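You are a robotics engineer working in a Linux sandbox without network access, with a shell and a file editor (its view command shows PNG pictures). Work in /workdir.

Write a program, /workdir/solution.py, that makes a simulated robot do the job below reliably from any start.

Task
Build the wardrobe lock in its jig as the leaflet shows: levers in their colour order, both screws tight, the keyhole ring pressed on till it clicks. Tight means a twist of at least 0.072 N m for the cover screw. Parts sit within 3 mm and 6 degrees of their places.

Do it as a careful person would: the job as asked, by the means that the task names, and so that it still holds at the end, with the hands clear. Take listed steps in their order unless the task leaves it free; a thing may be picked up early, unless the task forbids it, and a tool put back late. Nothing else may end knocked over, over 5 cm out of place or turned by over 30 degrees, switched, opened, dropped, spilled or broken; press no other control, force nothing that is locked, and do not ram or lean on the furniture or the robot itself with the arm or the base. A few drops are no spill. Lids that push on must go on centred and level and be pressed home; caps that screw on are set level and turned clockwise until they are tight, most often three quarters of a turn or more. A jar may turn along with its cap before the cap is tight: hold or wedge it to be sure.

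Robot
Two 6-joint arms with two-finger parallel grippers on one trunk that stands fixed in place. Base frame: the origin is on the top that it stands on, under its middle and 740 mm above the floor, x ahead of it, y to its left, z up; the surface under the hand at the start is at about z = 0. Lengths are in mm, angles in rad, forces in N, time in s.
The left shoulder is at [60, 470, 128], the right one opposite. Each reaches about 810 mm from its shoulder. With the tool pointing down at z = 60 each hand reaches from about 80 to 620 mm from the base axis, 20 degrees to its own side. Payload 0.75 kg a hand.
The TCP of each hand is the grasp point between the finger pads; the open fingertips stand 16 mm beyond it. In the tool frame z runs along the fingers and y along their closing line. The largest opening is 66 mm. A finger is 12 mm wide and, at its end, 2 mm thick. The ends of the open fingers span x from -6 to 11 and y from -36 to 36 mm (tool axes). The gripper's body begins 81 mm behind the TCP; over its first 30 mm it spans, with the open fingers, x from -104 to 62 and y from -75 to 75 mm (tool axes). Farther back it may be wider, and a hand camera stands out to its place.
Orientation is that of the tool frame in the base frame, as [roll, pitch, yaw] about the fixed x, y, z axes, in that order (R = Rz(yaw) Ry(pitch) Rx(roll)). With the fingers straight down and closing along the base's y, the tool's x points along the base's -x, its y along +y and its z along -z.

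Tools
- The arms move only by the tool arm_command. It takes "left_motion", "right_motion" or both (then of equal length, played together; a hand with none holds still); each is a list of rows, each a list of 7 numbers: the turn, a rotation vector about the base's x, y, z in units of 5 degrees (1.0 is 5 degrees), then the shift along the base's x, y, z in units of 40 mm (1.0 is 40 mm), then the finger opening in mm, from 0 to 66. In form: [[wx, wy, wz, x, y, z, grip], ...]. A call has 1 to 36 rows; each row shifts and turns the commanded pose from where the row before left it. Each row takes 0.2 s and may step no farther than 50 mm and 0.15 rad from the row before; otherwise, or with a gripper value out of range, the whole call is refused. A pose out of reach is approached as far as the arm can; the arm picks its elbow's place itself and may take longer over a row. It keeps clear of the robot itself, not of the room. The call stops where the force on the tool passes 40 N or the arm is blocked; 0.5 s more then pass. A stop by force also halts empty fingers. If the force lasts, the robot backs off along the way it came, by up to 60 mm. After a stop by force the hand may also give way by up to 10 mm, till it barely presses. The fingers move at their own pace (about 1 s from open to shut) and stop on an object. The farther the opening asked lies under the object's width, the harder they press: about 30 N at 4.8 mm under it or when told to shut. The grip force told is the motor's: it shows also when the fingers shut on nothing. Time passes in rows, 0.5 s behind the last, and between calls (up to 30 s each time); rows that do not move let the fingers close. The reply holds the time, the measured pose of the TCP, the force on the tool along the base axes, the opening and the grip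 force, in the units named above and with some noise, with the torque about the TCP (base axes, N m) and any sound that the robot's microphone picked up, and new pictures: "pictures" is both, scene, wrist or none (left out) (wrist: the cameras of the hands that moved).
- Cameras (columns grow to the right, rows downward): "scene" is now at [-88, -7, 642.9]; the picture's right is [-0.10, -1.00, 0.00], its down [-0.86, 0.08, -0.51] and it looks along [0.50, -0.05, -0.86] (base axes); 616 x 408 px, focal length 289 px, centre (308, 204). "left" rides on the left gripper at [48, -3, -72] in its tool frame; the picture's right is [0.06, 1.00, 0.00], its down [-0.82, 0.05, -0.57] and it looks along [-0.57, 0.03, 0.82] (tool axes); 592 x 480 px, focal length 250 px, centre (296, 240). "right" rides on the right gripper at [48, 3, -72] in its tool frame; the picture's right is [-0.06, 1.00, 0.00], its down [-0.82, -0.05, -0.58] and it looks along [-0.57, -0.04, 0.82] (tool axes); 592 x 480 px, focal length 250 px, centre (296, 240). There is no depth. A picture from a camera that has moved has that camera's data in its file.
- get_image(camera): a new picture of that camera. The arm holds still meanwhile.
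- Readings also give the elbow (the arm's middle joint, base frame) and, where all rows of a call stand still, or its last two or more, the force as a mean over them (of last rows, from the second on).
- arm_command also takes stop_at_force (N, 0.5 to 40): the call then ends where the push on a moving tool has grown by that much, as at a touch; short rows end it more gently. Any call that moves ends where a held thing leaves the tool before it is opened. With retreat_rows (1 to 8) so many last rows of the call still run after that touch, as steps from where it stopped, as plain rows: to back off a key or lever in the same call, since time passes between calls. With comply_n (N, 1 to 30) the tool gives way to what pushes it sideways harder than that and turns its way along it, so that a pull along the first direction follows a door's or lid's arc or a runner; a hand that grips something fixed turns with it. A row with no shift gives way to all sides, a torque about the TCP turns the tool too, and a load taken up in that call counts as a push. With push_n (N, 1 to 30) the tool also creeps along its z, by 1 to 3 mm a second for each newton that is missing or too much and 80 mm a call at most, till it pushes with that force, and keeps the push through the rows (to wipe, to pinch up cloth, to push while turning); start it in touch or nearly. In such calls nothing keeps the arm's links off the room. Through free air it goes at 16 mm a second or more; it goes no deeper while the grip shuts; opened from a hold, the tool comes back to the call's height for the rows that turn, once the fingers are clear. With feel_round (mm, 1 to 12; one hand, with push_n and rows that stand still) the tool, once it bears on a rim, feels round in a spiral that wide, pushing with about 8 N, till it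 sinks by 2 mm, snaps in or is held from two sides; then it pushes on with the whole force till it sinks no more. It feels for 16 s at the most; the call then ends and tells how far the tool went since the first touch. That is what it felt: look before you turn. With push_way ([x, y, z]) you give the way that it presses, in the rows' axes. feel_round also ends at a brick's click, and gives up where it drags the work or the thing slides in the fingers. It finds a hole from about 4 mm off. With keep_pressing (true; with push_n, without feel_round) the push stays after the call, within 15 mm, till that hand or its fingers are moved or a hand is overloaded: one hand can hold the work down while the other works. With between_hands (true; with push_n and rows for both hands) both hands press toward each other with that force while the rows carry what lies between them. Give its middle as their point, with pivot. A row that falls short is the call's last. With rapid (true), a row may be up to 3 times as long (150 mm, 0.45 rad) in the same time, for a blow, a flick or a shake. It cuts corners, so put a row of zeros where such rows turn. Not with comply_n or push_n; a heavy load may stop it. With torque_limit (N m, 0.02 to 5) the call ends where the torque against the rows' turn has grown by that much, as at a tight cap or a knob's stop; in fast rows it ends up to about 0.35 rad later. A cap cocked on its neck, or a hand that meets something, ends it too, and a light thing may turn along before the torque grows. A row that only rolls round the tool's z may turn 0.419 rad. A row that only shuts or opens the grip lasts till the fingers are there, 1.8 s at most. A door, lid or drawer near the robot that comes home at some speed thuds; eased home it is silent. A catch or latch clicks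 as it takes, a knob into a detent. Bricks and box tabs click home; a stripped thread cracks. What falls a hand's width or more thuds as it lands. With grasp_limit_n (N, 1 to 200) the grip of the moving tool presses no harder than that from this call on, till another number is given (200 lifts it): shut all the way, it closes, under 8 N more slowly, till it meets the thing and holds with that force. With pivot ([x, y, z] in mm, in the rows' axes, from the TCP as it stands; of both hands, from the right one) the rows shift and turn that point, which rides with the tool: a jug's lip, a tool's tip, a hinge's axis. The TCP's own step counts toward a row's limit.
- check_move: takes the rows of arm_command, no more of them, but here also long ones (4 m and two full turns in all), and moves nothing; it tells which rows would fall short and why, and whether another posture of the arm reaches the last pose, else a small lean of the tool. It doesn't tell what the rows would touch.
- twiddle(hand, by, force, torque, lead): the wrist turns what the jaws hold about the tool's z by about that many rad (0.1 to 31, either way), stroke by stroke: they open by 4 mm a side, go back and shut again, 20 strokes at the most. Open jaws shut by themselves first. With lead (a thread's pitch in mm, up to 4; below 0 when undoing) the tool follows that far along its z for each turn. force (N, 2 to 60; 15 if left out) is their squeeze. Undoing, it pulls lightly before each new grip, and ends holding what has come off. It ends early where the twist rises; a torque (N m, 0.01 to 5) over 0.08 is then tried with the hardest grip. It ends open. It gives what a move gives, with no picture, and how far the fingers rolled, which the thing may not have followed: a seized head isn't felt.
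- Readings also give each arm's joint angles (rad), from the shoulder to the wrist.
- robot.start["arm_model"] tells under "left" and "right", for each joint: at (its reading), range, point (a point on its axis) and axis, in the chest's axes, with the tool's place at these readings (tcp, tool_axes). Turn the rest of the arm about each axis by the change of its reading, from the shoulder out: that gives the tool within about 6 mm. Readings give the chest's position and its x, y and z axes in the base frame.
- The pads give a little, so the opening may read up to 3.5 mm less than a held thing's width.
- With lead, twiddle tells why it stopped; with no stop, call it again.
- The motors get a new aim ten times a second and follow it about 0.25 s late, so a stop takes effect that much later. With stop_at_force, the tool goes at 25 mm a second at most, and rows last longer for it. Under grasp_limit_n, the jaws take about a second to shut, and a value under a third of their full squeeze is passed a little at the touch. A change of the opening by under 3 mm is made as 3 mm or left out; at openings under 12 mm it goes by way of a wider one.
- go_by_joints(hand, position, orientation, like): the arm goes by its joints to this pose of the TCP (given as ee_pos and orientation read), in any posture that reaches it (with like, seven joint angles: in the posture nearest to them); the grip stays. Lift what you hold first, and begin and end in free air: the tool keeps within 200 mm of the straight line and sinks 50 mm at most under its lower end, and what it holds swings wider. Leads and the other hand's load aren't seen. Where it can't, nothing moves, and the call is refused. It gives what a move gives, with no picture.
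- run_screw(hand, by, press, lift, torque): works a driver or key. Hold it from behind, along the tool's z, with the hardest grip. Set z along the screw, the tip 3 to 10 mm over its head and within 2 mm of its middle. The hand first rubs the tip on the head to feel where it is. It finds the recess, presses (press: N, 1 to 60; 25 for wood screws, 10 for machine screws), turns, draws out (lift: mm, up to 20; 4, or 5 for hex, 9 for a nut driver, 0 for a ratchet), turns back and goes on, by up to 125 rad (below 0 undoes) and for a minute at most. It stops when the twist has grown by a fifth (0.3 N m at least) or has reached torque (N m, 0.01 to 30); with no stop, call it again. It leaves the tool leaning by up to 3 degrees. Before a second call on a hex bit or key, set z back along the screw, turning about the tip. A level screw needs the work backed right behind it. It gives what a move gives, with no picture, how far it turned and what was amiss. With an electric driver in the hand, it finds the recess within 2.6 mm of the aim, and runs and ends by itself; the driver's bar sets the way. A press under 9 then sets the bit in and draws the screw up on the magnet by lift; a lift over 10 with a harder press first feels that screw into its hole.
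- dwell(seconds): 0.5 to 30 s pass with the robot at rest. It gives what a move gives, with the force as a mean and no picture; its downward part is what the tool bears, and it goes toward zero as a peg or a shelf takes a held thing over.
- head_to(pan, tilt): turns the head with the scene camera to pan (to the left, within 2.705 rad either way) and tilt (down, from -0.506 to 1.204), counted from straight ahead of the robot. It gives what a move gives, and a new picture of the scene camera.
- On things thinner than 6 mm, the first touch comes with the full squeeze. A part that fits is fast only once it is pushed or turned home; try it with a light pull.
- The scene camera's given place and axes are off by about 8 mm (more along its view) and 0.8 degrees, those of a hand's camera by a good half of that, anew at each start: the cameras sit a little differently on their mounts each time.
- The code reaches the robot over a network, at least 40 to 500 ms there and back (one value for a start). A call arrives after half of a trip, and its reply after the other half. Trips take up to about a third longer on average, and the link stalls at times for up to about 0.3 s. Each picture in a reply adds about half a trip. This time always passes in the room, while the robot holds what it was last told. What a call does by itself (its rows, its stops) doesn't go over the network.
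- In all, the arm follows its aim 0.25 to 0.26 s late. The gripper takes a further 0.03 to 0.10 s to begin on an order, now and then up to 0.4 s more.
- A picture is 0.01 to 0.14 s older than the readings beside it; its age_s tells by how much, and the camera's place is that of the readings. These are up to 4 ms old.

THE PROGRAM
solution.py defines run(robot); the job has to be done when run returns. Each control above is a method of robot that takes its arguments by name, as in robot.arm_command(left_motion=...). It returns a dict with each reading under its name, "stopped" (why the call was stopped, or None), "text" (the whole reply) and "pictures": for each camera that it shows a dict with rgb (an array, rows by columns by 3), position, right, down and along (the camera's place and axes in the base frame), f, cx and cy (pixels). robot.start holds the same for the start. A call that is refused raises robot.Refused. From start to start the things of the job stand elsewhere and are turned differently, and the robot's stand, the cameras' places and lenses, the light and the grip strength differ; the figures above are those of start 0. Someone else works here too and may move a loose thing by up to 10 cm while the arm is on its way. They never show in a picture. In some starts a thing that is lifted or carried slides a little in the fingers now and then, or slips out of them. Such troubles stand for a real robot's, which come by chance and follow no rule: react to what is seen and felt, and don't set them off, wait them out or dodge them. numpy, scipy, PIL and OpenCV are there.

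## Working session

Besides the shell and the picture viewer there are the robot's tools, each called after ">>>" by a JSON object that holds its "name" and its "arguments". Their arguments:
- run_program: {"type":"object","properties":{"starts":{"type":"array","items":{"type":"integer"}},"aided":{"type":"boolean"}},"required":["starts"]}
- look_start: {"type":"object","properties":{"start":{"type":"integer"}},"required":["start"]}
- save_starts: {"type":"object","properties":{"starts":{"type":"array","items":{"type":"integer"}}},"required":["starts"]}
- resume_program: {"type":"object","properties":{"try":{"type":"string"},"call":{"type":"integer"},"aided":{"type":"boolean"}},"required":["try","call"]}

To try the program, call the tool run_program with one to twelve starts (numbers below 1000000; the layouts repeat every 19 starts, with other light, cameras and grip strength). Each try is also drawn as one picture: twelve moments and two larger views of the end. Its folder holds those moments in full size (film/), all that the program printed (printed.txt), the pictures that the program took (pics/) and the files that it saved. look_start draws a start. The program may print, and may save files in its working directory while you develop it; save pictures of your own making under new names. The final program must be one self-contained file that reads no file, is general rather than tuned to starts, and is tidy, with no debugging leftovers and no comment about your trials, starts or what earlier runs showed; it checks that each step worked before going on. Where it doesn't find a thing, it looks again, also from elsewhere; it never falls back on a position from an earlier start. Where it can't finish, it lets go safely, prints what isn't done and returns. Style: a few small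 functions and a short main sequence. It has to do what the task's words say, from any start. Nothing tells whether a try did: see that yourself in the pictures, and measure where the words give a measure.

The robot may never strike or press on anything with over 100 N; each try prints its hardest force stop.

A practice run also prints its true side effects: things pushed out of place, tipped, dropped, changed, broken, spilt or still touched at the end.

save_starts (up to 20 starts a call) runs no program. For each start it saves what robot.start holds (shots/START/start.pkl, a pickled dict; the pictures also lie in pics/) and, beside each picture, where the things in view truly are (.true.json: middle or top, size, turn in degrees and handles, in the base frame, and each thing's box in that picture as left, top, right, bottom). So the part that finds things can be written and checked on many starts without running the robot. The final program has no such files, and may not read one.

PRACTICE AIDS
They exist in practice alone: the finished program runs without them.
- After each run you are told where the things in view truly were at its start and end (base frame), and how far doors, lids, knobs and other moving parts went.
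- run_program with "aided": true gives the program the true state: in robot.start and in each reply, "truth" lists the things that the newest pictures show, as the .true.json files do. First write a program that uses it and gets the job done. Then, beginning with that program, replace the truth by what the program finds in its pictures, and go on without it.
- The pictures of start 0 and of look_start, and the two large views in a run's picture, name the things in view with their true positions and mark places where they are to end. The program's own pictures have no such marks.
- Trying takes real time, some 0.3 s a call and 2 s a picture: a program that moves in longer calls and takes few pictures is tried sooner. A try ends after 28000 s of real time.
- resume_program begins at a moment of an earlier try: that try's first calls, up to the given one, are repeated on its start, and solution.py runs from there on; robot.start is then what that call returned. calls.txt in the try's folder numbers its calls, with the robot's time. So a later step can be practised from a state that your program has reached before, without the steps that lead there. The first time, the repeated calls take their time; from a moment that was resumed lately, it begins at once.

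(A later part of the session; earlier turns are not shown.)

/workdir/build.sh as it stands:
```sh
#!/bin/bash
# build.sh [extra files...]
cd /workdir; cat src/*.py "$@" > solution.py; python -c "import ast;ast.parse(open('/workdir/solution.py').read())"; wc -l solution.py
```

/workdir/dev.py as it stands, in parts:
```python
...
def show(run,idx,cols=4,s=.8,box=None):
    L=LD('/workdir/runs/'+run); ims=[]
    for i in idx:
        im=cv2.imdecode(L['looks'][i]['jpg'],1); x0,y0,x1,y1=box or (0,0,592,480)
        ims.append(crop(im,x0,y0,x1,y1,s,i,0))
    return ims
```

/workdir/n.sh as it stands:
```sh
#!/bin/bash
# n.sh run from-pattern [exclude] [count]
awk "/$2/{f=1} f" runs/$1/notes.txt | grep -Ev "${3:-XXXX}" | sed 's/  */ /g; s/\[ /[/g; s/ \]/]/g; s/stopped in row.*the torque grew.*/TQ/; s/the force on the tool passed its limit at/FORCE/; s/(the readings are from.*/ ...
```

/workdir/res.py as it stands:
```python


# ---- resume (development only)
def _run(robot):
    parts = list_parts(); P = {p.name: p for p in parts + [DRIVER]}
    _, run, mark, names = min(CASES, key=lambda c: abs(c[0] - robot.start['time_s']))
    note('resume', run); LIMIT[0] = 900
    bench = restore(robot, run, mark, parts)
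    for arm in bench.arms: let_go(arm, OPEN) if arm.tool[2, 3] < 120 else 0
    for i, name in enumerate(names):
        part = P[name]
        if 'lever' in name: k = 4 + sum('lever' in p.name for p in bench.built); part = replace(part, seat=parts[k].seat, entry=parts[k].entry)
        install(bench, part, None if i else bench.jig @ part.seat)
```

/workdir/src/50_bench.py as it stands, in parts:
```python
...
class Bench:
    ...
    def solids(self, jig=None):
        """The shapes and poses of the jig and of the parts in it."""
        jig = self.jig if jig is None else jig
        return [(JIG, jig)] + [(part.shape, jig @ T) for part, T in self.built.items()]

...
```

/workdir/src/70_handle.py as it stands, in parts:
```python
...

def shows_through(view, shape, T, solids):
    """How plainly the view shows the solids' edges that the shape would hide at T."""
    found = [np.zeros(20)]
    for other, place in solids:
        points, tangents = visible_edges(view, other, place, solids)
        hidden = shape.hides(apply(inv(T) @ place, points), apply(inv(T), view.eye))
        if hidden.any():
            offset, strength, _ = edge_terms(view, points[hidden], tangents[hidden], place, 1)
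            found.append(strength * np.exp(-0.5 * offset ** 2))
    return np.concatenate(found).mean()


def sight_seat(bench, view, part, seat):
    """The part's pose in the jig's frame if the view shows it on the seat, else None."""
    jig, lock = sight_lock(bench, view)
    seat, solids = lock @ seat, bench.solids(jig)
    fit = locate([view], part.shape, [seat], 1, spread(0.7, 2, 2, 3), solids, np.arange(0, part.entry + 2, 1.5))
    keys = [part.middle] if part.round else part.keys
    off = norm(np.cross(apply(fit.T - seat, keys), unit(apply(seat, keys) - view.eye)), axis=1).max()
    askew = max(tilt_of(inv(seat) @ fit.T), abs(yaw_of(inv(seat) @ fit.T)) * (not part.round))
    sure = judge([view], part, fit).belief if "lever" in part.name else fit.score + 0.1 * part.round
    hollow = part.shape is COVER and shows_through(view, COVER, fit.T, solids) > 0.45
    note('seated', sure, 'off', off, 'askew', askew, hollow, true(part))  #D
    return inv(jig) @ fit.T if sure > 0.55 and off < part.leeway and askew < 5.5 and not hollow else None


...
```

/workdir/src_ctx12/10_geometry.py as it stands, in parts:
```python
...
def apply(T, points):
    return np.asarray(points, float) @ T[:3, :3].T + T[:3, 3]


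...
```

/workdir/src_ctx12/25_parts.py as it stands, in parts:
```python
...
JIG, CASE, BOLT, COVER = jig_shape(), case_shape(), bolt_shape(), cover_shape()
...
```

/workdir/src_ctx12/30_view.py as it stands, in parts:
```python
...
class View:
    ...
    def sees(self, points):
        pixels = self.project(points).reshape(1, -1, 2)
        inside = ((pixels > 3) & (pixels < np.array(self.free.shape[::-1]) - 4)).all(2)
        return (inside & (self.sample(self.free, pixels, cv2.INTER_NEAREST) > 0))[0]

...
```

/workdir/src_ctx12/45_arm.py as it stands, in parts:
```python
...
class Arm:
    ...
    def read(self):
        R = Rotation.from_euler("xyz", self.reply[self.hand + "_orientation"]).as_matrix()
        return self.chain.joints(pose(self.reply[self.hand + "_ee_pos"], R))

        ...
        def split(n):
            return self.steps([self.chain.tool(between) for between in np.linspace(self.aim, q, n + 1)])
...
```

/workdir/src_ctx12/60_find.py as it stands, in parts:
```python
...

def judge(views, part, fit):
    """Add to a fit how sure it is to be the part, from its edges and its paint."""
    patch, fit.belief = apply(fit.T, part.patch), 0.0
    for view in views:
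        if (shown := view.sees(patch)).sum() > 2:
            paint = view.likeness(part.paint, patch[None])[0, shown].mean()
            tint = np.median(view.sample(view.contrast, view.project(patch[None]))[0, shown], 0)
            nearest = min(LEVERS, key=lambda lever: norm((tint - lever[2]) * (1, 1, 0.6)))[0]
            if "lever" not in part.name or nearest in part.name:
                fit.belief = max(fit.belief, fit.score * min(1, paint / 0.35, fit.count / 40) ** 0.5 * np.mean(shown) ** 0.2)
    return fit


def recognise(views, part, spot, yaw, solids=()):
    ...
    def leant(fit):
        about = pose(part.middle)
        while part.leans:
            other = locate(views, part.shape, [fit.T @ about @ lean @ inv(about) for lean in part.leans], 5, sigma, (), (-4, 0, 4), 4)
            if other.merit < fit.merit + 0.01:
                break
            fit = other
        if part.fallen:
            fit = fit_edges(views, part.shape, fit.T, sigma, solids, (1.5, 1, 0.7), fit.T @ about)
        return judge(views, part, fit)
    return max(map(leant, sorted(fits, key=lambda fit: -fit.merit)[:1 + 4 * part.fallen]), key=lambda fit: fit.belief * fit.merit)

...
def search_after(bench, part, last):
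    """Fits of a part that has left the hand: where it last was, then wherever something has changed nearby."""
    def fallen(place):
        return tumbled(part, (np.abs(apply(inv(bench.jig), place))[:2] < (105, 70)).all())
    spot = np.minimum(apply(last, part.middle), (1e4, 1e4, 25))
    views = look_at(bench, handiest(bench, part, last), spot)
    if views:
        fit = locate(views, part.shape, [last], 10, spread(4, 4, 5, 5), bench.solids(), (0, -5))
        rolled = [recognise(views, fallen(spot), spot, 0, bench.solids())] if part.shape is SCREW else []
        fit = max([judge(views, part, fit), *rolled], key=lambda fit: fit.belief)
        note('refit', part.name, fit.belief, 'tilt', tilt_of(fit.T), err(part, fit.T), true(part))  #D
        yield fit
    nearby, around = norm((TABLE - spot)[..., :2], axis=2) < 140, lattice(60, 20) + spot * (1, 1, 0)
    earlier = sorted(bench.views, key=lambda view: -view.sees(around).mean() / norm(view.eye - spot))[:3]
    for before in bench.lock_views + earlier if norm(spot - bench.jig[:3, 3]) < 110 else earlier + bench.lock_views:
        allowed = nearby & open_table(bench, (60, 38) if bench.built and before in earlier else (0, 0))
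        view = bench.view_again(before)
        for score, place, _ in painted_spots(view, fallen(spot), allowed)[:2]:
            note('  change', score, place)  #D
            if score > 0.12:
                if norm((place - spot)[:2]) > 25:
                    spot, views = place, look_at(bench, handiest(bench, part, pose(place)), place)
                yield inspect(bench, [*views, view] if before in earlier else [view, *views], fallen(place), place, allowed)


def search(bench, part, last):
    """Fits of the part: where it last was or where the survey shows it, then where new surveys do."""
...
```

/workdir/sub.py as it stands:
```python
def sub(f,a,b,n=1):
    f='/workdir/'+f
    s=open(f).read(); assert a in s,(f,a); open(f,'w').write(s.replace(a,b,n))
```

>>> {"name": "run_program", "arguments": {"starts": [36,28,34,29,21], "aided": true}}

```text
start 36: the program ran to its end; ended at 1986 s after 959 calls; force stops 0; side effects: none; picture: runs/069_start36/film.png
truly, at the start (base frame, mm): lock case middle [152.0, -184.0, 21.0], turned -35.0 degrees; lock bolt middle [313.0, -339.0, 31.0], turned -90.0 degrees; key barrel middle [367.0, -115.0, 23.0], turned 102.0 degrees; red lock lever middle [351.0, 158.0, 23.0], turned -90.0 degrees; white lock lever middle [232.0, 58.0, 23.0], turned -90.0 degrees; blue lock lever middle [290.0, 158.0, 23.0], turned -90.0 degrees; purple lock lever middle [334.0, 74.0, 18.0], turned -97.0 degrees; green lock lever middle [230.0, 158.0, 23.0], turned -90.0 degrees; black lock lever middle [276.0, 71.0, 18.0], turned -92.0 degrees; lock cover middle [380.0, -341.0, 23.0], turned -91.0 degrees; cover screw middle [444.0, -29.0, 4.0], turned -3.0 degrees; keyhole ring middle [54.0, -306.0,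 4.0], turned 72.0 degrees; lock leaflet middle [572.0, -136.0, 133.0], turned -89.0 degrees; cross screwdriver middle [284.0, -487.0, 15.0], turned 32.0 degrees; new spring middle [243.0, 410.0, 20.0], turned -90.0 degrees
truly, at the end (base frame, mm): lock case middle [253.0, -130.0, 27.0], turned -90.0 degrees; lock bolt middle [263.0, -117.0, 24.0], turned -90.0 degrees; lock cover middle [253.0, -129.0, 34.0], turned -90.0 degrees; cover screw middle [235.0, -170.0, 32.0], turned 74.0 degrees; keyhole ring middle [236.0, -129.0, 39.0], turned 52.0 degrees; cross screwdriver middle [284.0, -494.0, 15.0], turned 31.0 degrees; bridge plate middle [283.0, 590.0, 92.0], turned -90.0 degrees; latch tongue middle [293.0, 590.0, 87.0], turned -90.0 degrees; new spring middle [243.0, 410.0, 20.0], turned -90.0 degrees; handle leaflet middle [582.0, 590.0, 133.0], turned -90.0 degrees; lock leaflet middle [572.0, -136.0, 133.0], turned -89.0 degrees
Done: the lock is built, both screws are tight and the keyhole ring has clicked.
cpu 124 looks 179 calls 959

start 28: the program ran to its end; ended at 1401 s after 619 calls; force stops 0; side effects: none; picture: runs/069_start28/film.png
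truly, at the start (base frame, mm): lock case middle [221.0, -225.0, 27.0], turned -83.0 degrees; lock bolt middle [313.0, -239.0, 31.0], turned -90.0 degrees; guide sleeve middle [431.0, 110.0, 9.0], turned -53.0 degrees; key barrel middle [455.0, -220.0, 14.0], turned -58.0 degrees; red lock lever middle [351.0, 258.0, 23.0], turned -90.0 degrees; white lock lever middle [232.0, 158.0, 23.0], turned -90.0 degrees; blue lock lever middle [293.0, 265.0, 23.0], turned -87.0 degrees; purple lock lever middle [354.0, 162.0, 23.0], turned -84.0 degrees; green lock lever middle [236.0, 260.0, 23.0], turned -89.0 degrees; black lock lever middle [292.0, 162.0, 23.0], turned -94.0 degrees; lock cover middle [388.0, -245.0, 23.0], turned -87.0 degrees; keyhole ring middle [390.0, 62.0, 13.0], turned -147.0 degrees; cross screwdriver middle [437.0, -351.0, 15.0], turned -2.0 degrees; lock leaflet middle [582.0, -30.0, 133.0], turned -90.0 degrees; new spring middle [243.0, 510.0, 20.0], turned -90.0 degrees
truly, at the end (base frame, mm): lock case middle [253.0, -30.0, 27.0], turned -90.0 degrees; lock bolt middle [262.0, -17.0, 24.0], turned -90.0 degrees; guide sleeve middle [247.0, 1.0, 24.0], turned -82.0 degrees; key barrel middle [236.0, -30.0, 29.0], turned 146.0 degrees; red lock lever middle [260.0, -39.0, 19.0], turned -89.0 degrees; white lock lever middle [261.0, -39.0, 21.0], turned -88.0 degrees; blue lock lever middle [258.0, -39.0, 24.0], turned -89.0 degrees; purple lock lever middle [262.0, -39.0, 26.0], turned -93.0 degrees; green lock lever middle [260.0, -39.0, 29.0], turned -91.0 degrees; black lock lever middle [260.0, -39.0, 31.0], turned -89.0 degrees; lock cover middle [322.0, -10.0, 9.0], turned -92.0 degrees; cover screw middle [106.0, -43.0, 4.0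], turned 116.0 degrees; cross screwdriver middle [437.0, -351.0, 15.0], turned -2.0 degrees; new spring middle [243.0, 510.0, 20.0], turned -90.0 degrees; bridge plate middle [283.0, 690.0, 92.0], turned -90.0 degrees; latch tongue middle [293.0, 690.0, 87.0], turned -90.0 degrees
Not done: the cover could not be seated. Parts that are not in the lock: cover, first screw, second screw, keyhole ring.
cpu 80 looks 138 calls 619

start 34: the program ran to its end; ended at 1807 s after 858 calls; force stops 0; side effects: none; picture: runs/069_start34/film.png
truly, at the start (base frame, mm): lock case middle [389.0, -1.0, 24.0], turned -133.0 degrees; lock bolt middle [275.0, -194.0, 21.0], turned -86.0 degrees; guide sleeve middle [452.0, 325.0, 9.0], turned -7.0 degrees; key barrel middle [158.0, -8.0, 14.0], turned -51.0 degrees; red lock lever middle [350.0, 291.0, 23.0], turned -89.0 degrees; white lock lever middle [232.0, 208.0, 23.0], turned -90.0 degrees; blue lock lever middle [290.0, 308.0, 23.0], turned -90.0 degrees; purple lock lever middle [334.0, 209.0, 13.0], turned -88.0 degrees; green lock lever middle [236.0, 293.0, 23.0], turned -90.0 degrees; black lock lever middle [290.0, 227.0, 23.0], turned -87.0 degrees; lock cover middle [388.0, -192.0, 23.0], turned -96.0 degrees; cover screw middle [432.0, 150.0, 4.0], turned 0.0 degrees; keyhole ring middle [181.0, 79.0, 4.0], turned 70.0 degrees; lock leaflet middle [575.0, -27.0, 133.0], turned -88.0 degrees; new spring middle [243.0, 560.0, 20.0], turned -90.0 degrees; cross screwdriver middle [334.0, -354.0, 15.0], turned -5.0 degrees
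truly, at the end (base frame, mm): lock case middle [254.0, 20.0, 27.0], turned -90.0 degrees; lock bolt middle [263.0, 31.0, 24.0], turned -90.0 degrees; key barrel middle [237.0, 20.0, 29.0], turned -6.0 degrees; lock cover middle [254.0, 20.0, 34.0], turned -90.0 degrees; cover screw middle [235.0, 61.0, 32.0], turned 176.0 degrees; cover screw middle [236.0, -21.0, 32.0], turned 97.0 degrees; keyhole ring middle [238.0, 20.0, 39.0], turned 39.0 degrees; cross screwdriver middle [332.0, -354.0, 15.0], turned -7.0 degrees; new spring middle [243.0, 560.0, 20.0], turned -90.0 degrees; handle leaflet middle [582.0, 740.0, 133.0], turned -90.0 degrees
Done: the lock is built, both screws are tight and the keyhole ring has clicked.
cpu 102 looks 159 calls 858

start 29: the program ran to its end; ended at 2209 s after 1023 calls; force stops 0; side effects: none; picture: runs/069_start29/film.png
truly, at the start (base frame, mm): lock case middle [198.0, 108.0, 15.0], turned 48.0 degrees; lock bolt middle [363.0, -189.0, 31.0], turned -90.0 degrees; guide sleeve middle [486.0, 107.0, 9.0], turned 58.0 degrees; key barrel middle [478.0, 18.0, 14.0], turned 48.0 degrees; red lock lever middle [404.0, 315.0, 23.0], turned -96.0 degrees; white lock lever middle [282.0, 208.0, 23.0], turned -90.0 degrees; blue lock lever middle [350.0, 311.0, 23.0], turned -90.0 degrees; purple lock lever middle [402.0, 208.0, 23.0], turned -90.0 degrees; green lock lever middle [280.0, 298.0, 23.0], turned -91.0 degrees; black lock lever middle [342.0, 217.0, 23.0], turned -88.0 degrees; lock cover middle [438.0, -190.0, 23.0], turned -90.0 degrees; cover screw middle [368.0, 106.0, 4.0], turned -79.0 degrees; keyhole ring middle [178.0, 7.0, 4.0], turned -106.0 degrees; new spring middle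 [293.0, 560.0, 20.0], turned -90.0 degrees; lock leaflet middle [632.0, 20.0, 133.0], turned -90.0 degrees; cross screwdriver middle [468.0, -328.0, 15.0], turned -6.0 degrees
truly, at the end (base frame, mm): lock case middle [303.0, 20.0, 27.0], turned -90.0 degrees; lock bolt middle [313.0, 31.0, 24.0], turned -90.0 degrees; key barrel middle [287.0, 20.0, 29.0], turned 65.0 degrees; lock cover middle [304.0, 20.0, 34.0], turned -91.0 degrees; cover screw middle [285.0, 61.0, 32.0], turned 44.0 degrees; cover screw middle [285.0, -21.0, 32.0], turned 109.0 degrees; keyhole ring middle [287.0, 20.0, 39.0], turned -91.0 degrees; cross screwdriver middle [469.0, -327.0, 15.0], turned -8.0 degrees; new spring middle [293.0, 560.0, 20.0], turned -90.0 degrees; bridge plate middle [333.0, 740.0, 92.0], turned -90.0 degrees; latch tongue middle [343.0, 740.0, 87.0], turned -90.0 degrees; handle leaflet middle [632.0, 740.0, 133.0], turned -90.0 degrees
Done: the lock is built, both screws are tight and the keyhole ring has clicked.
cpu 185 looks 202 calls 1023

start 21: the program ran to its end; ended at 2244 s after 936 calls; force stops 0; side effects: none; picture: runs/069_start21/film.png
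truly, at the start (base frame, mm): lock case middle [377.0, -124.0, 24.0], turned -18.0 degrees; lock bolt middle [313.0, -289.0, 31.0], turned -90.0 degrees; guide sleeve middle [332.0, -30.0, 9.0], turned -103.0 degrees; key barrel middle [455.0, -251.0, 14.0], turned 97.0 degrees; red lock lever middle [351.0, 208.0, 23.0], turned -90.0 degrees; white lock lever middle [236.0, 107.0, 23.0], turned -89.0 degrees; blue lock lever middle [293.0, 205.0, 23.0], turned -98.0 degrees; purple lock lever middle [350.0, 111.0, 23.0], turned -86.0 degrees; green lock lever middle [243.0, 214.0, 21.0], turned -90.0 degrees; black lock lever middle [297.0, 123.0, 23.0], turned -92.0 degrees; lock cover middle [388.0, -290.0, 23.0], turned -90.0 degrees; cover screw middle [440.0, -299.0, 4.0], turned 118.0 degrees; cover screw middle [316.0, 4.0, 4.0], turned 28.0 degrees; keyhole ring middle [422.0, 192.0, 4.0], turned 14.0 degrees; lock leaflet middle [584.0, -69.0, 133.0], turned -90.0 degrees; cross screwdriver middle [322.0, -453.0, 15.0], turned 20.0 degrees
truly, at the end (base frame, mm): lock case middle [253.0, -80.0, 27.0], turned -91.0 degrees; lock bolt middle [263.0, -69.0, 24.0], turned -90.0 degrees; key barrel middle [237.0, -79.0, 29.0], turned 100.0 degrees; lock cover middle [254.0, -79.0, 34.0], turned -91.0 degrees; cover screw middle [236.0, -38.0, 32.0], turned 73.0 degrees; cover screw middle [235.0, -120.0, 32.0], turned -56.0 degrees; keyhole ring middle [237.0, -79.0, 39.0], turned -31.0 degrees; cross screwdriver middle [325.0, -451.0, 15.0], turned 19.0 degrees; new spring middle [243.0, 460.0, 20.0], turned -90.0 degrees; bridge plate middle [283.0, 640.0, 92.0], turned -90.0 degrees; latch tongue middle [293.0, 640.0, 87.0], turned -90.0 degrees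; handle leaflet middle [582.0, 640.0, 133.0], turned -90.0 degrees; lock leaflet middle [584.0, -69.0, 133.0], turned -90.0 degrees
Done: the lock is built, both screws are tight and the keyhole ring has clicked.
cpu 144 looks 176 calls 936
```

```bash
cd /workdir; ./n.sh 069_start28 "done green lever" "settle" 70; for s in 36 28 34 29 21; do grep "==== done" runs/069_start$s/notes.txt | tail -1; done
```

```text
375/84 ==== done green lever wall 672 cpu 54 sim 862
379/86 inspect black lever False 0.81 tilt 1.44 [5.7 0.1 2.] 
379/86 plan left 0.89 -8.00 [-4.6 0. -1.8] 19
381/87 hover 0.80 231 [0.2 -0.4 -0.9]
384/87 down [16.7 2.5 -0.]
386/87 grip -0.03 18.80 [1.4 -0.3 -0.2]
389/88 held 0.68 203 [-0.4 -0.2 0.1 -0.4 -1.4 1.3] [([260, -38, 53], -90, 1)]
389/88 miss [-0.9 1. 21.5]
392/89 held 0.70 203 [-0. 0. 0. -0.4 -0.5 0.1] [([260, -38, 52], -89, 1)]
392/89 miss [-1.6 0.1 20.]
394/90 held 0.70 203 [-0. -0. 0. -0.4 -0. 0.1] [([262, -39, 53], -89, 2)]
394/90 miss [0.4 -0.2 19.8]
399/90 down [17.7 10.1 7.8 5.4 2.7 -0.4]
399/90 lower 2.06 -0.39 [0.2 0.1]
404/91 seated 0.80 off 0.38 askew 0.71 False [([261, -39, 31], -89, 0)]
404/91 ==== done black lever wall 769 cpu 59 sim 920
409/93 inspect cover False 0.85 tilt 0.40 [4.1 -1.8 -1.6] 
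409/93 plan right 0.57 -0.00 [0. 0. -1.5] 58
411/94 hover 0.87 272 [-0.5 0.7 0.3]
414/94 down [18.1 1.4 -0.1]
416/94 grip -0.09 56.80 [0.6 1. 0.4]
419/95 held 0.84 247 [-0.2 -0. 0.2 -0.3 0.1 -0.1] [([251, -32, 54], -90, 0)]
419/95 miss [-1.3 -1.5 20.4 -1.3 -1.5 20.6]
423/96 held 0.86 247 [-0. -0. -0. -0.1 0. 0.] [([253, -30, 54], -90, 0)]
423/96 miss [0.6 0.6 19.2 0.7 0.7 19.]
430/97 held 0.85 247 [0. -0. 0.1 -0. -0.1 -0.] [([252, -31, 54], -90, 0)]
430/97 miss [-0.1 0.8 19.8 -0.1 0.8 19.7]
437/97 !! arm_command stopped in row 7 (right hand): the held thing left the tool; the commanded pose is now the measured one []
442/98 seated 0.81 off 0.76 askew 0.74 True [([312, -9, 12], -94, 157)]
444/99 seated 0.84 off 1.39 askew 0.81 True [([312, -9, 12], -94, 157)]
448/101 refit cover 0.82 tilt 0.36 [-54.2 -20.9 19.8] [([312, -9, 12], -94, 157)]
448/101 plan right 3.26 -0.00 [0. 0. -1.5] 58
450/102 hover 0.82 259 [-0.1 0.3 0.3]
453/102 down [18. 1.5 0.1]
455/102 grip 0.14 57.20 [0.4 -0.2 -0.]
458/103 held 0.71 248 [0.1 -0. 0.2 -0.2 0. 0.2] [([312, -9, 12], -94, 157)]
458/103 miss [0.4 -1.9 16.8 0.2 -2. 16.9]
464/104 held 0.70 248 [0. -0. 0. -0.1 0. 0.] [([312, -9, 12], -94, 157)]
464/104 miss [0.2 0.2 20.4 0.4 0.3 20.6]
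469/104 down [20.1 10. 7.7 5.2 3.8 0.3]
469/104 lower 0.33 0.33 [0.5 -0.1 0.6 -0.1]
474/105 seated 0.83 off 0.78 askew 0.84 True [([312, -9, 12], -94, 157)]
476/106 seated 0.85 off 1.41 askew 0.85 True [([312, -9, 12], -94, 157)]
480/108 refit cover 0.78 tilt 1.19 [-54.2 -18.3 17.7] [([312, -9, 12], -94, 157)]
480/108 plan left 6.24 -0.00 [0. 0. -1.5] 58
483/109 hover 0.81 108 [-1. -2.6 0.3]
488/109 down [17.3 2.1 0.2]
490/109 grip 0.20 57.20 [-0.5 0.3 -0.2]
493/110 held 0.65 239 [-2.6 -1.4 3.6 -0.8 -0.9 0.] [([312, -9, 12], -94, 157)]
493/110 miss [-1.2 -3.7 13.8 -1.1 -3.6 14.2]
497/111 held 0.68 226 [0.9 -0.1 -0.2 0. -0.6 0.1] [([312, -9, 12], -94, 157)]
497/111 miss [-0.4 1. 20.3 -0.6 0.8 20.9]
500/112 held 0.67 230 [-0.1 0. 0. -0. 0. -0.] [([312, -9, 12], -94, 157)]
500/112 miss [0. -0.1 18.3 -0.1 -0.1 18.2]
505/112 down [18.3 10.5 8.2 5.6 3.9 0.8]
505/112 lower 0 0.75 [0.2 -1. 0.1 -1.1]
510/113 seated 0.80 off 1.15 askew 0.36 True [([322, -10, 9], -92, 165)]
512/114 seated 0.81 off 1.52 askew 0.96 True [([322, -10, 9], -92, 165)]
517/116 refit cover 0.76 tilt 1.00 [-63.4 -20.1 23.] [([322, -10, 9], -92, 165)]
517/116 plan right 2.56 -0.00 [0. 0. -1.5] 58
519/117 hover 0.84 257 [-0.2 0.4 -0.2]
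523/117 down [18.4 1.6 0.1]
525/117 grip 0.14 57.20 [1. 0.4 -0.2]
528/118 held 0.72 247 [-0. -0. -0.2 0.1 -0.1 0.3] [([322, -10, 9], -92, 165)]
528/118 miss [-0.4 -1.9 17.2 -0.4 -2. 17.7]
531/119 held 0.72 247 [0. -0. -0.1 0. -0. 0.] [([322, -10, 9], -92, 165)]
531/119 miss [0.3 0.3 18. 0.3 0.3 17.9]
537/119 down [17.3 9.8 7. 5.2 3.9 1.9 0.5]
537/119 lower 0.67 0.53 [0.3 1.5 0.3 1.4]
542/120 seated 0.83 off 0.84 askew 0.31 True [([322, -10, 9], -92, 165)]
958/178 ==== done keyhole ring secured wall 2929 cpu 124 sim 1982
404/91 ==== done black lever wall 769 cpu 59 sim 920
857/158 ==== done keyhole ring secured wall 2988 cpu 103 sim 1803
1022/201 ==== done keyhole ring secured wall 3383 cpu 185 sim 2205
935/175 ==== done keyhole ring secured wall 3491 cpu 144 sim 2239
```

```bash
cd /workdir && python - <<'E'
from sub import sub
f='src/60_find.py'
s=open('src/70_handle.py').read()
a=s.index('def shows_through'); b=s.index('def sight_seat')
fn=s[a:b]; open('src/70_handle.py','w').write(s[:a]+s[b:])
sub(f,'''def judge(views, part, fit):
    """Add to a fit how sure it is to be the part, from its edges and its paint."""
    patch, fit.belief = apply(fit.T, part.patch), 0.0
    for view in views:
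        if (shown := view.sees(patch)).sum() > 2:
''',fn+'''def judge(views, part, fit, solids=()):
    """Add to a fit how sure it is to be the part, from its edges and its paint. The open case has the cover's outline."""
    patch, fit.belief = apply(fit.T, part.patch), 0.0
    if part.shape is COVER and any(shows_through(view, COVER, fit.T, solids) for view in views):
        return fit
    for view in views:
        if (shown := view.sees(patch)).sum() > 2:
''')
sub(f,'''    """How plainly the view shows the solids' edges that the shape would hide at T."""''','''    """Whether the view plainly shows edges of the solids that the shape would hide at T."""''')
sub(f,'return np.concatenate(found).mean()','return np.concatenate(found).mean() > 0.45')
sub(f,'        return judge(views, part, fit)\n','        return judge(views, part, fit, solids)\n')
sub(f,'max([judge(views, part, fit), *rolled]','max([judge(views, part, fit, bench.solids()), *rolled]')
sub('src/70_handle.py','shows_through(view, COVER, fit.T, solids) > 0.45','shows_through(view, COVER, fit.T, solids)')
E
cat > t.py <<'E'
from dev import *
ims=show('069_start28',[97,98,99,100,101,113],s=.8)
cv2.imwrite('v/a.png',np.vstack([np.hstack(ims[i:i+3]) for i in range(0,len(ims),3)])[...,::-1])
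E
python t.py; cat cases.py; sed -n '437,442p' runs/069_start28/calls.txt
```

```text
CASES=[(421,'050_start0','case',['bolt']),(342,'050_start2','case',['bolt']),(745,'050_start1','blue lever',['purple lever'])]
437 995.8 s arm_command
438 996.8 s arm_command
439 1002.7 s arm_command
440 1004.5 s arm_command
441 1009.9 s arm_command
442 1010.2 s get_image
```

View /workdir/v/a.png

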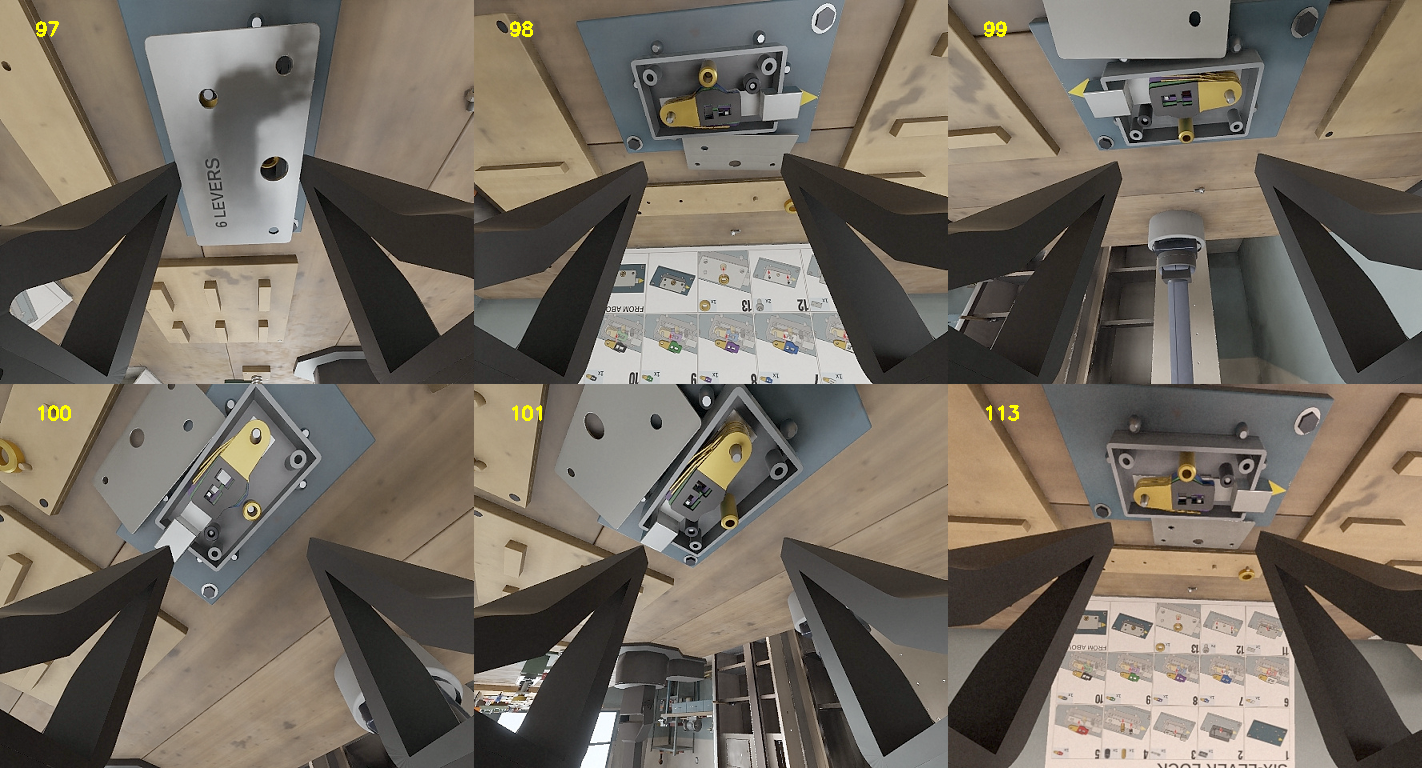

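```bash
cd /workdir && cat > t.py <<'E'
import glob,re,collections
grips=collections.Counter()
for run in sorted(glob.glob('runs/0[4567]*')):
    try: N=open(run+'/notes.txt').read().split('\n')
    except: continue
    name=None
    for i,l in enumerate(N):
        m=re.search(r'(inspect|refit) ([a-z ]+?) (True|False|\d)',l)
        if m: name=m[2].split()[-1]
        if ' grip ' in l: grips[name]+=1
        if 'left the tool' in l and 'spun' not in N[i+1]+N[i-1]:
            nxt=[x for x in N[i+1:i+12] if '[([' in x]
            prev=[x for x in N[max(0,i-8):i] if 'held' in x and '[([' in x]
            print(run[5:],name,l.split()[0],N[i-1].split()[1],prev[-1][prev[-1].index('[(['):] if prev else '','->',nxt[0][nxt[0].index('[(['):][:40] if nxt else '')
print(grips)
E
python t.py; echo "CASES=[(1002,'069_start28','black lever',['cover'])]" > cases.py; ./build.sh hooks.py res.py cases.py
```

```text
040_start12 screw 304/83 miss  -> [([352, -147, 15], 99, 71)]
040_start15 screw 231/61 grip  -> 
042_start15 screw 426/113 lower  -> [([346, 106, 4], -171, 75), ([232, 62, 3
042_start4 case 76/25 grip  -> [([79, -140, 15], 21, 0)]
042_start7 cover 163/44 miss  -> [([253, -30, 34], -87, 0)]
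042_start7 cover 165/45 held  -> [([253, -30, 34], -87, 0)]
043_start15 case 74/24 grip  -> [([316, 9, 25], -91, 25)]
043_start18 cover 141/38 grip  -> [([313, 6, 12], -90, 23)]
043_start3 cover 168/52 grip  -> [([361, -190, 20], -96, 14)]
043_start3 screw 252/77 miss  -> [([462, -295, 4], -47, 75), ([235, -28, 
043_start4 cover 149/41 miss  -> [([205, 20, 34], -91, 0)]
043_start4 screw 423/106 miss  -> [([137, 5, 4], 33, 75), ([179, 80, 19], 
047_start3 cover 484/106 miss [([252, -31, 57], -90, 1)] -> [([246, -28, 43], -88, 13)]
047_start7 case 71/24 grip  -> [([157, -215, 22], -4, 8)]
050_start0 bolt 135/32 lower [([313, -69, 59], -91, 1)] -> [([300, -49, 31], -99, 83)]
054_start1 lever 22/17 grip  -> 
054_start1 lever 47/21 relay  -> [([100, -77, 1], 45, 180)]
057_start10 screw 227/50 grip  -> 
057_start10 screw 276/60 settle  -> 
059_start11 cover 203/48 grip  -> [([367, -58, 11], -92, 20)]
063_start0 case 73/24 grip  -> [([210, -109, 21], 3, 8)]
069_start21 screw 523/120 relay  -> 
069_start28 cover 437/97 miss [([252, -31, 54], -90, 0)] -> [([312, -9, 12], -94, 157)]
069_start29 lever 345/75 grip  -> [([377, 199, 13], -92, 0)]
069_start36 lever 336/75 grip  -> [([171, -13, 1], -71, 0)]
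069_start36 cover 544/114 grip  -> [([373, -338, 23], -91, 0)]
Counter({'screw': 124, 'lever': 65, 'case': 48, 'barrel': 47, 'cover': 40, 'bolt': 34, 'sleeve': 32, 'screwdriver': 25, 'ring': 19, None: 12})
2107 solution.py
```

>>> {"name": "resume_program", "arguments": {"try": "069_start28", "call": 439, "aided": true}}

```text
start 28: the program ran to its end; ended at 1008 s after 3 calls; force stops 0; side effects: none; picture: runs/070_start28/film.png
truly, at the start (base frame, mm): lock case middle [221.0, -225.0, 27.0], turned -83.0 degrees; lock bolt middle [313.0, -239.0, 31.0], turned -90.0 degrees; guide sleeve middle [431.0, 110.0, 9.0], turned -53.0 degrees; key barrel middle [455.0, -220.0, 14.0], turned -58.0 degrees; red lock lever middle [351.0, 258.0, 23.0], turned -90.0 degrees; white lock lever middle [232.0, 158.0, 23.0], turned -90.0 degrees; blue lock lever middle [293.0, 265.0, 23.0], turned -87.0 degrees; purple lock lever middle [354.0, 162.0, 23.0], turned -84.0 degrees; green lock lever middle [236.0, 260.0, 23.0], turned -89.0 degrees; black lock lever middle [292.0, 162.0, 23.0], turned -94.0 degrees; lock cover middle [388.0, -245.0, 23.0], turned -87.0 degrees; keyhole ring middle [390.0, 62.0, 13.0], turned -147.0 degrees; cross screwdriver middle [437.0, -351.0, 15.0], turned -2.0 degrees; lock leaflet middle [582.0, -30.0, 133.0], turned -90.0 degrees; new spring middle [243.0, 510.0, 20.0], turned -90.0 degrees
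truly, at the end (base frame, mm): lock case middle [252.0, -30.0, 27.0], turned -90.0 degrees; lock bolt middle [262.0, -17.0, 24.0], turned -89.0 degrees; guide sleeve middle [246.0, 1.0, 24.0], turned -78.0 degrees; key barrel middle [236.0, -30.0, 29.0], turned 148.0 degrees; red lock lever middle [260.0, -39.0, 19.0], turned -88.0 degrees; white lock lever middle [260.0, -39.0, 21.0], turned -87.0 degrees; blue lock lever middle [258.0, -39.0, 24.0], turned -88.0 degrees; purple lock lever middle [262.0, -39.0, 26.0], turned -92.0 degrees; green lock lever middle [259.0, -39.0, 29.0], turned -89.0 degrees; black lock lever middle [259.0, -39.0, 31.0], turned -87.0 degrees; lock cover middle [314.0, -11.0, 15.0], turned -94.0 degrees; cover screw middle [106.0, -43.0, 4.0], turned 116.0 degrees; cover screw middle [451.0, -9.0, 4.0], turned 87.0 degrees; keyhole ring middle [390.0, 62.0, 13.0], turned -147.0 degrees; new spring middle [243.0, 510.0, 20.0], turned -90.0 degrees; latch tongue middle [293.0, 690.0, 87.0], turned -90.0 degrees
~~~~~~~~~~~~~~~~~~~^^^^^^^^^^^^^^^^^^^^^^^^^^^^^^^^^^^^^^^^^^^^^^^^^^^^^^^^^^^^^^
  File "solution.py", line 2052, in call
    r = getattr(s._r, name)(**k); CALLS[0] += 1; s.note(r); assert time.time() - WALL < LIMIT[0], 'dev time limit'; SIM[0] = r.get('time_s', SIM[0])
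                                                                   ^^^^^^^^^^^^^^^^^^^^^^^^^^^^^
AssertionError: dev time limit

cpu 0 looks 11 calls 3
```

```bash
cd /workdir && sed -i 's/LIMIT\[0\] = 900/LIMIT[0] = time.time() - WALL + 1000/' res.py && ./build.sh hooks.py res.py cases.py; for s in 36 34 29 21; do ./n.sh 069_start$s "done black" "settle|held|miss|hover|inspect|plan" 9 | grep -E "down|lower|grip" | tr '\n' ';'; echo; done
```

```text
2107 solution.py
540/114 down [18.8 1.3 -0.5];542/114 grip -0.53 56.90 [1. -0.1 0.4];564/120 down [19. 2. -0.4];566/120 grip -0.44 56.90 [0.9 -2.6 0.];576/122 down [17.5 7.7 5.3 2.5 0.1];
447/98 down [18. 3.1 -0.];449/98 grip -0.01 56.80 [-1.3 -0.1 -1.];462/100 down [18.7 10. 7.3 5. 1.9 0.7];462/100 lower 0 0.69 [0.5 -0.2 0.5 -0.2];495/111 down [13.8 3.7 0.1];
454/99 down [18.2 1.4 -0.1];456/99 grip -0.08 56.70 [0.5 -0. -0.];472/101 down [19.2 11.7 9.2 6.6 4. 1.7 0.6];472/101 lower 1.04 0.60 [-0.2 -0.1 0.1 0.1];508/113 down [13.7 3.6 0.6];
449/100 down [17.9 2.6 -0.5];451/100 grip -0.53 56.70 [0.3 0.4 0.5];464/103 down [17.3 8.3 4.9 3.1 0.6];464/103 lower 2.29 0.59 [0.9 0.3 0.9 0.3];500/116 down [14.7 2.6 0.4];
```

>>> {"name": "resume_program", "arguments": {"try": "069_start28", "call": 439, "aided": true}}

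```text
start 28: the program ran to its end; ended at 1814 s after 330 calls; force stops 0; side effects: none; picture: runs/071_start28/film.png
truly, at the start (base frame, mm): lock case middle [221.0, -225.0, 27.0], turned -83.0 degrees; lock bolt middle [313.0, -239.0, 31.0], turned -90.0 degrees; guide sleeve middle [431.0, 110.0, 9.0], turned -53.0 degrees; key barrel middle [455.0, -220.0, 14.0], turned -58.0 degrees; red lock lever middle [351.0, 258.0, 23.0], turned -90.0 degrees; white lock lever middle [232.0, 158.0, 23.0], turned -90.0 degrees; blue lock lever middle [293.0, 265.0, 23.0], turned -87.0 degrees; purple lock lever middle [354.0, 162.0, 23.0], turned -84.0 degrees; green lock lever middle [236.0, 260.0, 23.0], turned -89.0 degrees; black lock lever middle [292.0, 162.0, 23.0], turned -94.0 degrees; lock cover middle [388.0, -245.0, 23.0], turned -87.0 degrees; keyhole ring middle [390.0, 62.0, 13.0], turned -147.0 degrees; cross screwdriver middle [437.0, -351.0, 15.0], turned -2.0 degrees; lock leaflet middle [582.0, -30.0, 133.0], turned -90.0 degrees; new spring middle [243.0, 510.0, 20.0], turned -90.0 degrees
truly, at the end (base frame, mm): lock case middle [252.0, -30.0, 27.0], turned -90.0 degrees; lock bolt middle [262.0, -17.0, 24.0], turned -89.0 degrees; black lock lever middle [259.0, -39.0, 31.0], turned -87.0 degrees; lock cover middle [318.0, 46.0, 9.0], turned -90.0 degrees; keyhole ring middle [390.0, 62.0, 13.0], turned -147.0 degrees; cross screwdriver middle [437.0, -351.0, 15.0], turned -2.0 degrees; lock leaflet middle [582.0, -30.0, 133.0], turned -90.0 degrees; new spring middle [243.0, 510.0, 20.0], turned -90.0 degrees
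solution.py", line 2106, in _run
    install(bench, part, None if i else bench.jig @ part.seat)
    ~~~~~~~^^^^^^^^^^^^^^^^^^^^^^^^^^^^^^^^^^^^^^^^^^^^^^^^^^^
  File "solution.py", line 1745, in install
    arm = fetch(bench, part, last)
  File "solution.py", line 1583, in fetch
    raise Unfinished(f"the {part.name} could not be picked up")
<run_path>.Unfinished: the cover could not be picked up

cpu 91 looks 74 calls 330
```

```bash
cd /workdir; ./n.sh 071_start28 "resume" "settle|miss" 90
```

```text
0/-1 resume 069_start28
7/12 refit cover 0.00 tilt 2.16 [-62.1 -16.8 22.6] [([320, -13, 9], -91, 164)]
11/13 again 10 23978
11/13 change 0.48 [308. -14. 18.5]
15/15 inspect cover True 0.85 tilt 14.82 [5.2 0.3 -0.5] [([320, -13, 9], -91, 164)]
15/15 plan right 20.76 -0.00 [0. 0. -1.5] 58
18/16 hover 0.87 272 [0.5 -1.3 -0.5]
28/16 down [12.2 11.8 11.6 11.5 11.5]
28/16 blocked [-1.2 0.3 -12.]
33/18 refit cover 0.90 tilt 15.89 [6. -0.6 -0.7] [([320, -13, 9], -91, 164)]
33/18 plan right 23.04 -0.00 [0. 2.7 -1.5] 58
35/19 hover 0.86 272 [-0.2 0.2 -0.3]
42/19 down [17.6 11.2 11.1 11. 11.]
42/19 blocked [-0.1 -0. -11.5]
47/21 refit cover 0.66 tilt 15.56 [5.2 -0.3 -1.] [([320, -13, 9], -91, 164)]
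47/21 plan right 23.98 -0.00 [0. 2.7 -1.5] 58
49/22 hover 0.84 272 [0.2 -0.7 0.1]
57/22 down [14.4 11.1 11.1 11. 11.]
57/22 blocked [-0.3 -0.2 -11.3]
68/22 down [22.5 12.1 9.3 7.4 4.1 3.6 3.7 3.6]
69/22 dragged 3.56 [0. 45. 0.] [3.9 40.4 0.4]
74/24 refit cover 0.89 tilt 14.19 [5. 0.2 0.4] [([323, 27, 8], -90, 165)]
74/24 plan left 20.20 -0.00 [0. 2.7 -1.5] 58
76/25 hover 0.86 258 [-0.2 0.2 -0.6]
79/25 down [20. 11.6 11.7]
79/25 blocked [-0.1 2.1 -11.6]
84/27 refit cover 0.87 tilt 14.63 [4.7 0.6 0.6] [([323, 27, 8], -90, 165)]
84/27 plan left 20.75 -0.00 [0. 2.7 -1.5] 58
86/28 hover 0.87 272 [0. -0.3 -0.3]
89/28 down [18.3 11.5 11.4]
89/28 blocked [0.6 -2.1 -11.2]
94/30 refit cover 0.72 tilt 14.20 [4.8 0.3 1.1] [([323, 27, 8], -90, 165)]
94/30 plan left 20.53 -0.00 [0. 2.7 -1.5] 58
96/31 hover 0.86 242 [-0.4 0.1 -0.9]
99/31 down [18.2 11.2 11.2]
99/31 blocked [-0.5 1.7 -11.2]
110/31 down [22. 11.7 9.3 6.6 4.2 3.4 3.2 3.1 2.5]
111/31 dragged 2.50 [-10. 17.3 0.] [-2.2 13.8 0.8]
116/33 refit cover 0.85 tilt 15.87 [5.5 -0.1 0.1] [([318, 42, 9], -90, 163)]
116/33 plan left 14.53 -0.00 [0. 2.7 -1.5] 58
118/34 hover 0.88 272 [-0.4 -0.3 -0.3]
123/34 down [17.1 8.3 8.1 7.9 7.6]
123/34 blocked [0.1 0.1 -7.9]
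128/36 refit cover 0.89 tilt 16.05 [5.2 -0.2 0.4] [([318, 42, 9], -90, 163)]
128/36 plan left 15.51 -0.00 [0. 2.7 -1.5] 58
131/37 hover 0.85 252 [-0.2 -0.1 -0.3]
137/37 down [17.7 6. 5.7 5.3 5.2]
137/37 blocked [0.6 1. -5.1]
142/39 refit cover 0.81 tilt 16.29 [5.3 -0.4 0.9] [([318, 42, 9], -90, 163)]
142/39 plan left 15.31 -0.00 [0. 2.7 -1.5] 58
144/40 hover 0.88 272 [-0. 0.2 -1.1]
150/40 down [18.6 7.6 7.3 7.1 6.5]
150/40 blocked [-0. -0.8 -6.5]
162/40 down [23.6 12.7 9.5 6.7 4.1 3.1 3. 3. 2.8]
163/40 dragged 2.80 [-0. -20. 0.] [8.8 -15.1 -1.8]
168/42 refit cover 0.85 tilt 14.57 [5.1 0.1 0.5] [([322, 29, 8], -90, 165)]
168/42 plan left 25.91 -0.00 [0. 2.7 -1.5] 58
170/43 hover 0.87 268 [0.4 -0.2 -0.5]
175/43 down [17.8 11.6 11.5]
175/43 blocked [0.3 -2.2 -11.3]
180/45 refit cover 0.81 tilt 14.52 [5.5 -0.1 0.6] [([322, 29, 8], -90, 165)]
180/45 plan left 25.51 -0.00 [0. 2.7 -1.5] 58
182/46 hover 0.86 237 [-0.2 -0.1 0.1]
185/46 down [20.5 10.9 10.9]
185/46 blocked [0.2 1.5 -10.9]
190/48 refit cover 0.88 tilt 14.46 [5.1 -0.1 0.5] [([322, 29, 8], -90, 165)]
190/48 plan right 26.40 16.00 [0.7 2.7 -1.4] 58
193/49 hover 0.87 266 [1.3 -0.7 -0.5]
196/49 down [19.4 12.5 12.5]
196/49 blocked [3.8 -2. -11.8]
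209/49 down [23.3 12.5 9.8 7.6 4.4 4.1 3.7 3.6 3.4]
210/49 dragged 3.43 [-10. 17.3 0.] [-1.9 13.2 1.2]
215/51 refit cover 0.85 tilt 16.40 [5.6 -0.2 0.7] [([318, 43, 9], -90, 164)]
215/51 plan left 17.89 16.00 [43.3 2.7 -1.4] 58
217/52 hover 0.80 182 [-0. -0.1 -0.6]
221/52 down [17.2 8. 7.7 7.5]
221/52 blocked [2.2 -0.7 -7.7]
226/54 refit cover 0.89 tilt 16.22 [5.5 -0.1 0.8] [([318, 43, 9], -90, 164)]
226/54 plan left 18.24 -32.00 [42.7 2.7 -1.1] 58
228/55 hover 0.88 272 [0.4 -0.6 -0.4]
234/55 down [17.5 5.3 5.3 5.2 5.]
234/55 blocked [-2. 0.1 -4.9]
239/57 refit cover 0.86 tilt 16.14 [5.5 -0.1 0.7] [([318, 43, 9], -90, 164)]
239/57 plan right 18.59 -24.00 [1. 2.7 -1.3] 58
242/58 hover 0.86 271 [1. -0.7 -1.2]
246/58 down [18.2 8.9 8.8 8.7]
246/58 blocked [-5.3 0.9 -7.3]
258/58 down [23.9 11.9 8.7 6.9 4.4 3.8 3.6 3.5 3.2]
259/58 dragged 3.18 [-0. -20. 0.] [8.4 -13.1 -1.3]
264/60 refit cover 0.83 tilt 14.75 [4.9 0.3 -0.2] [([322, 33, 9], -90, 165)]
```

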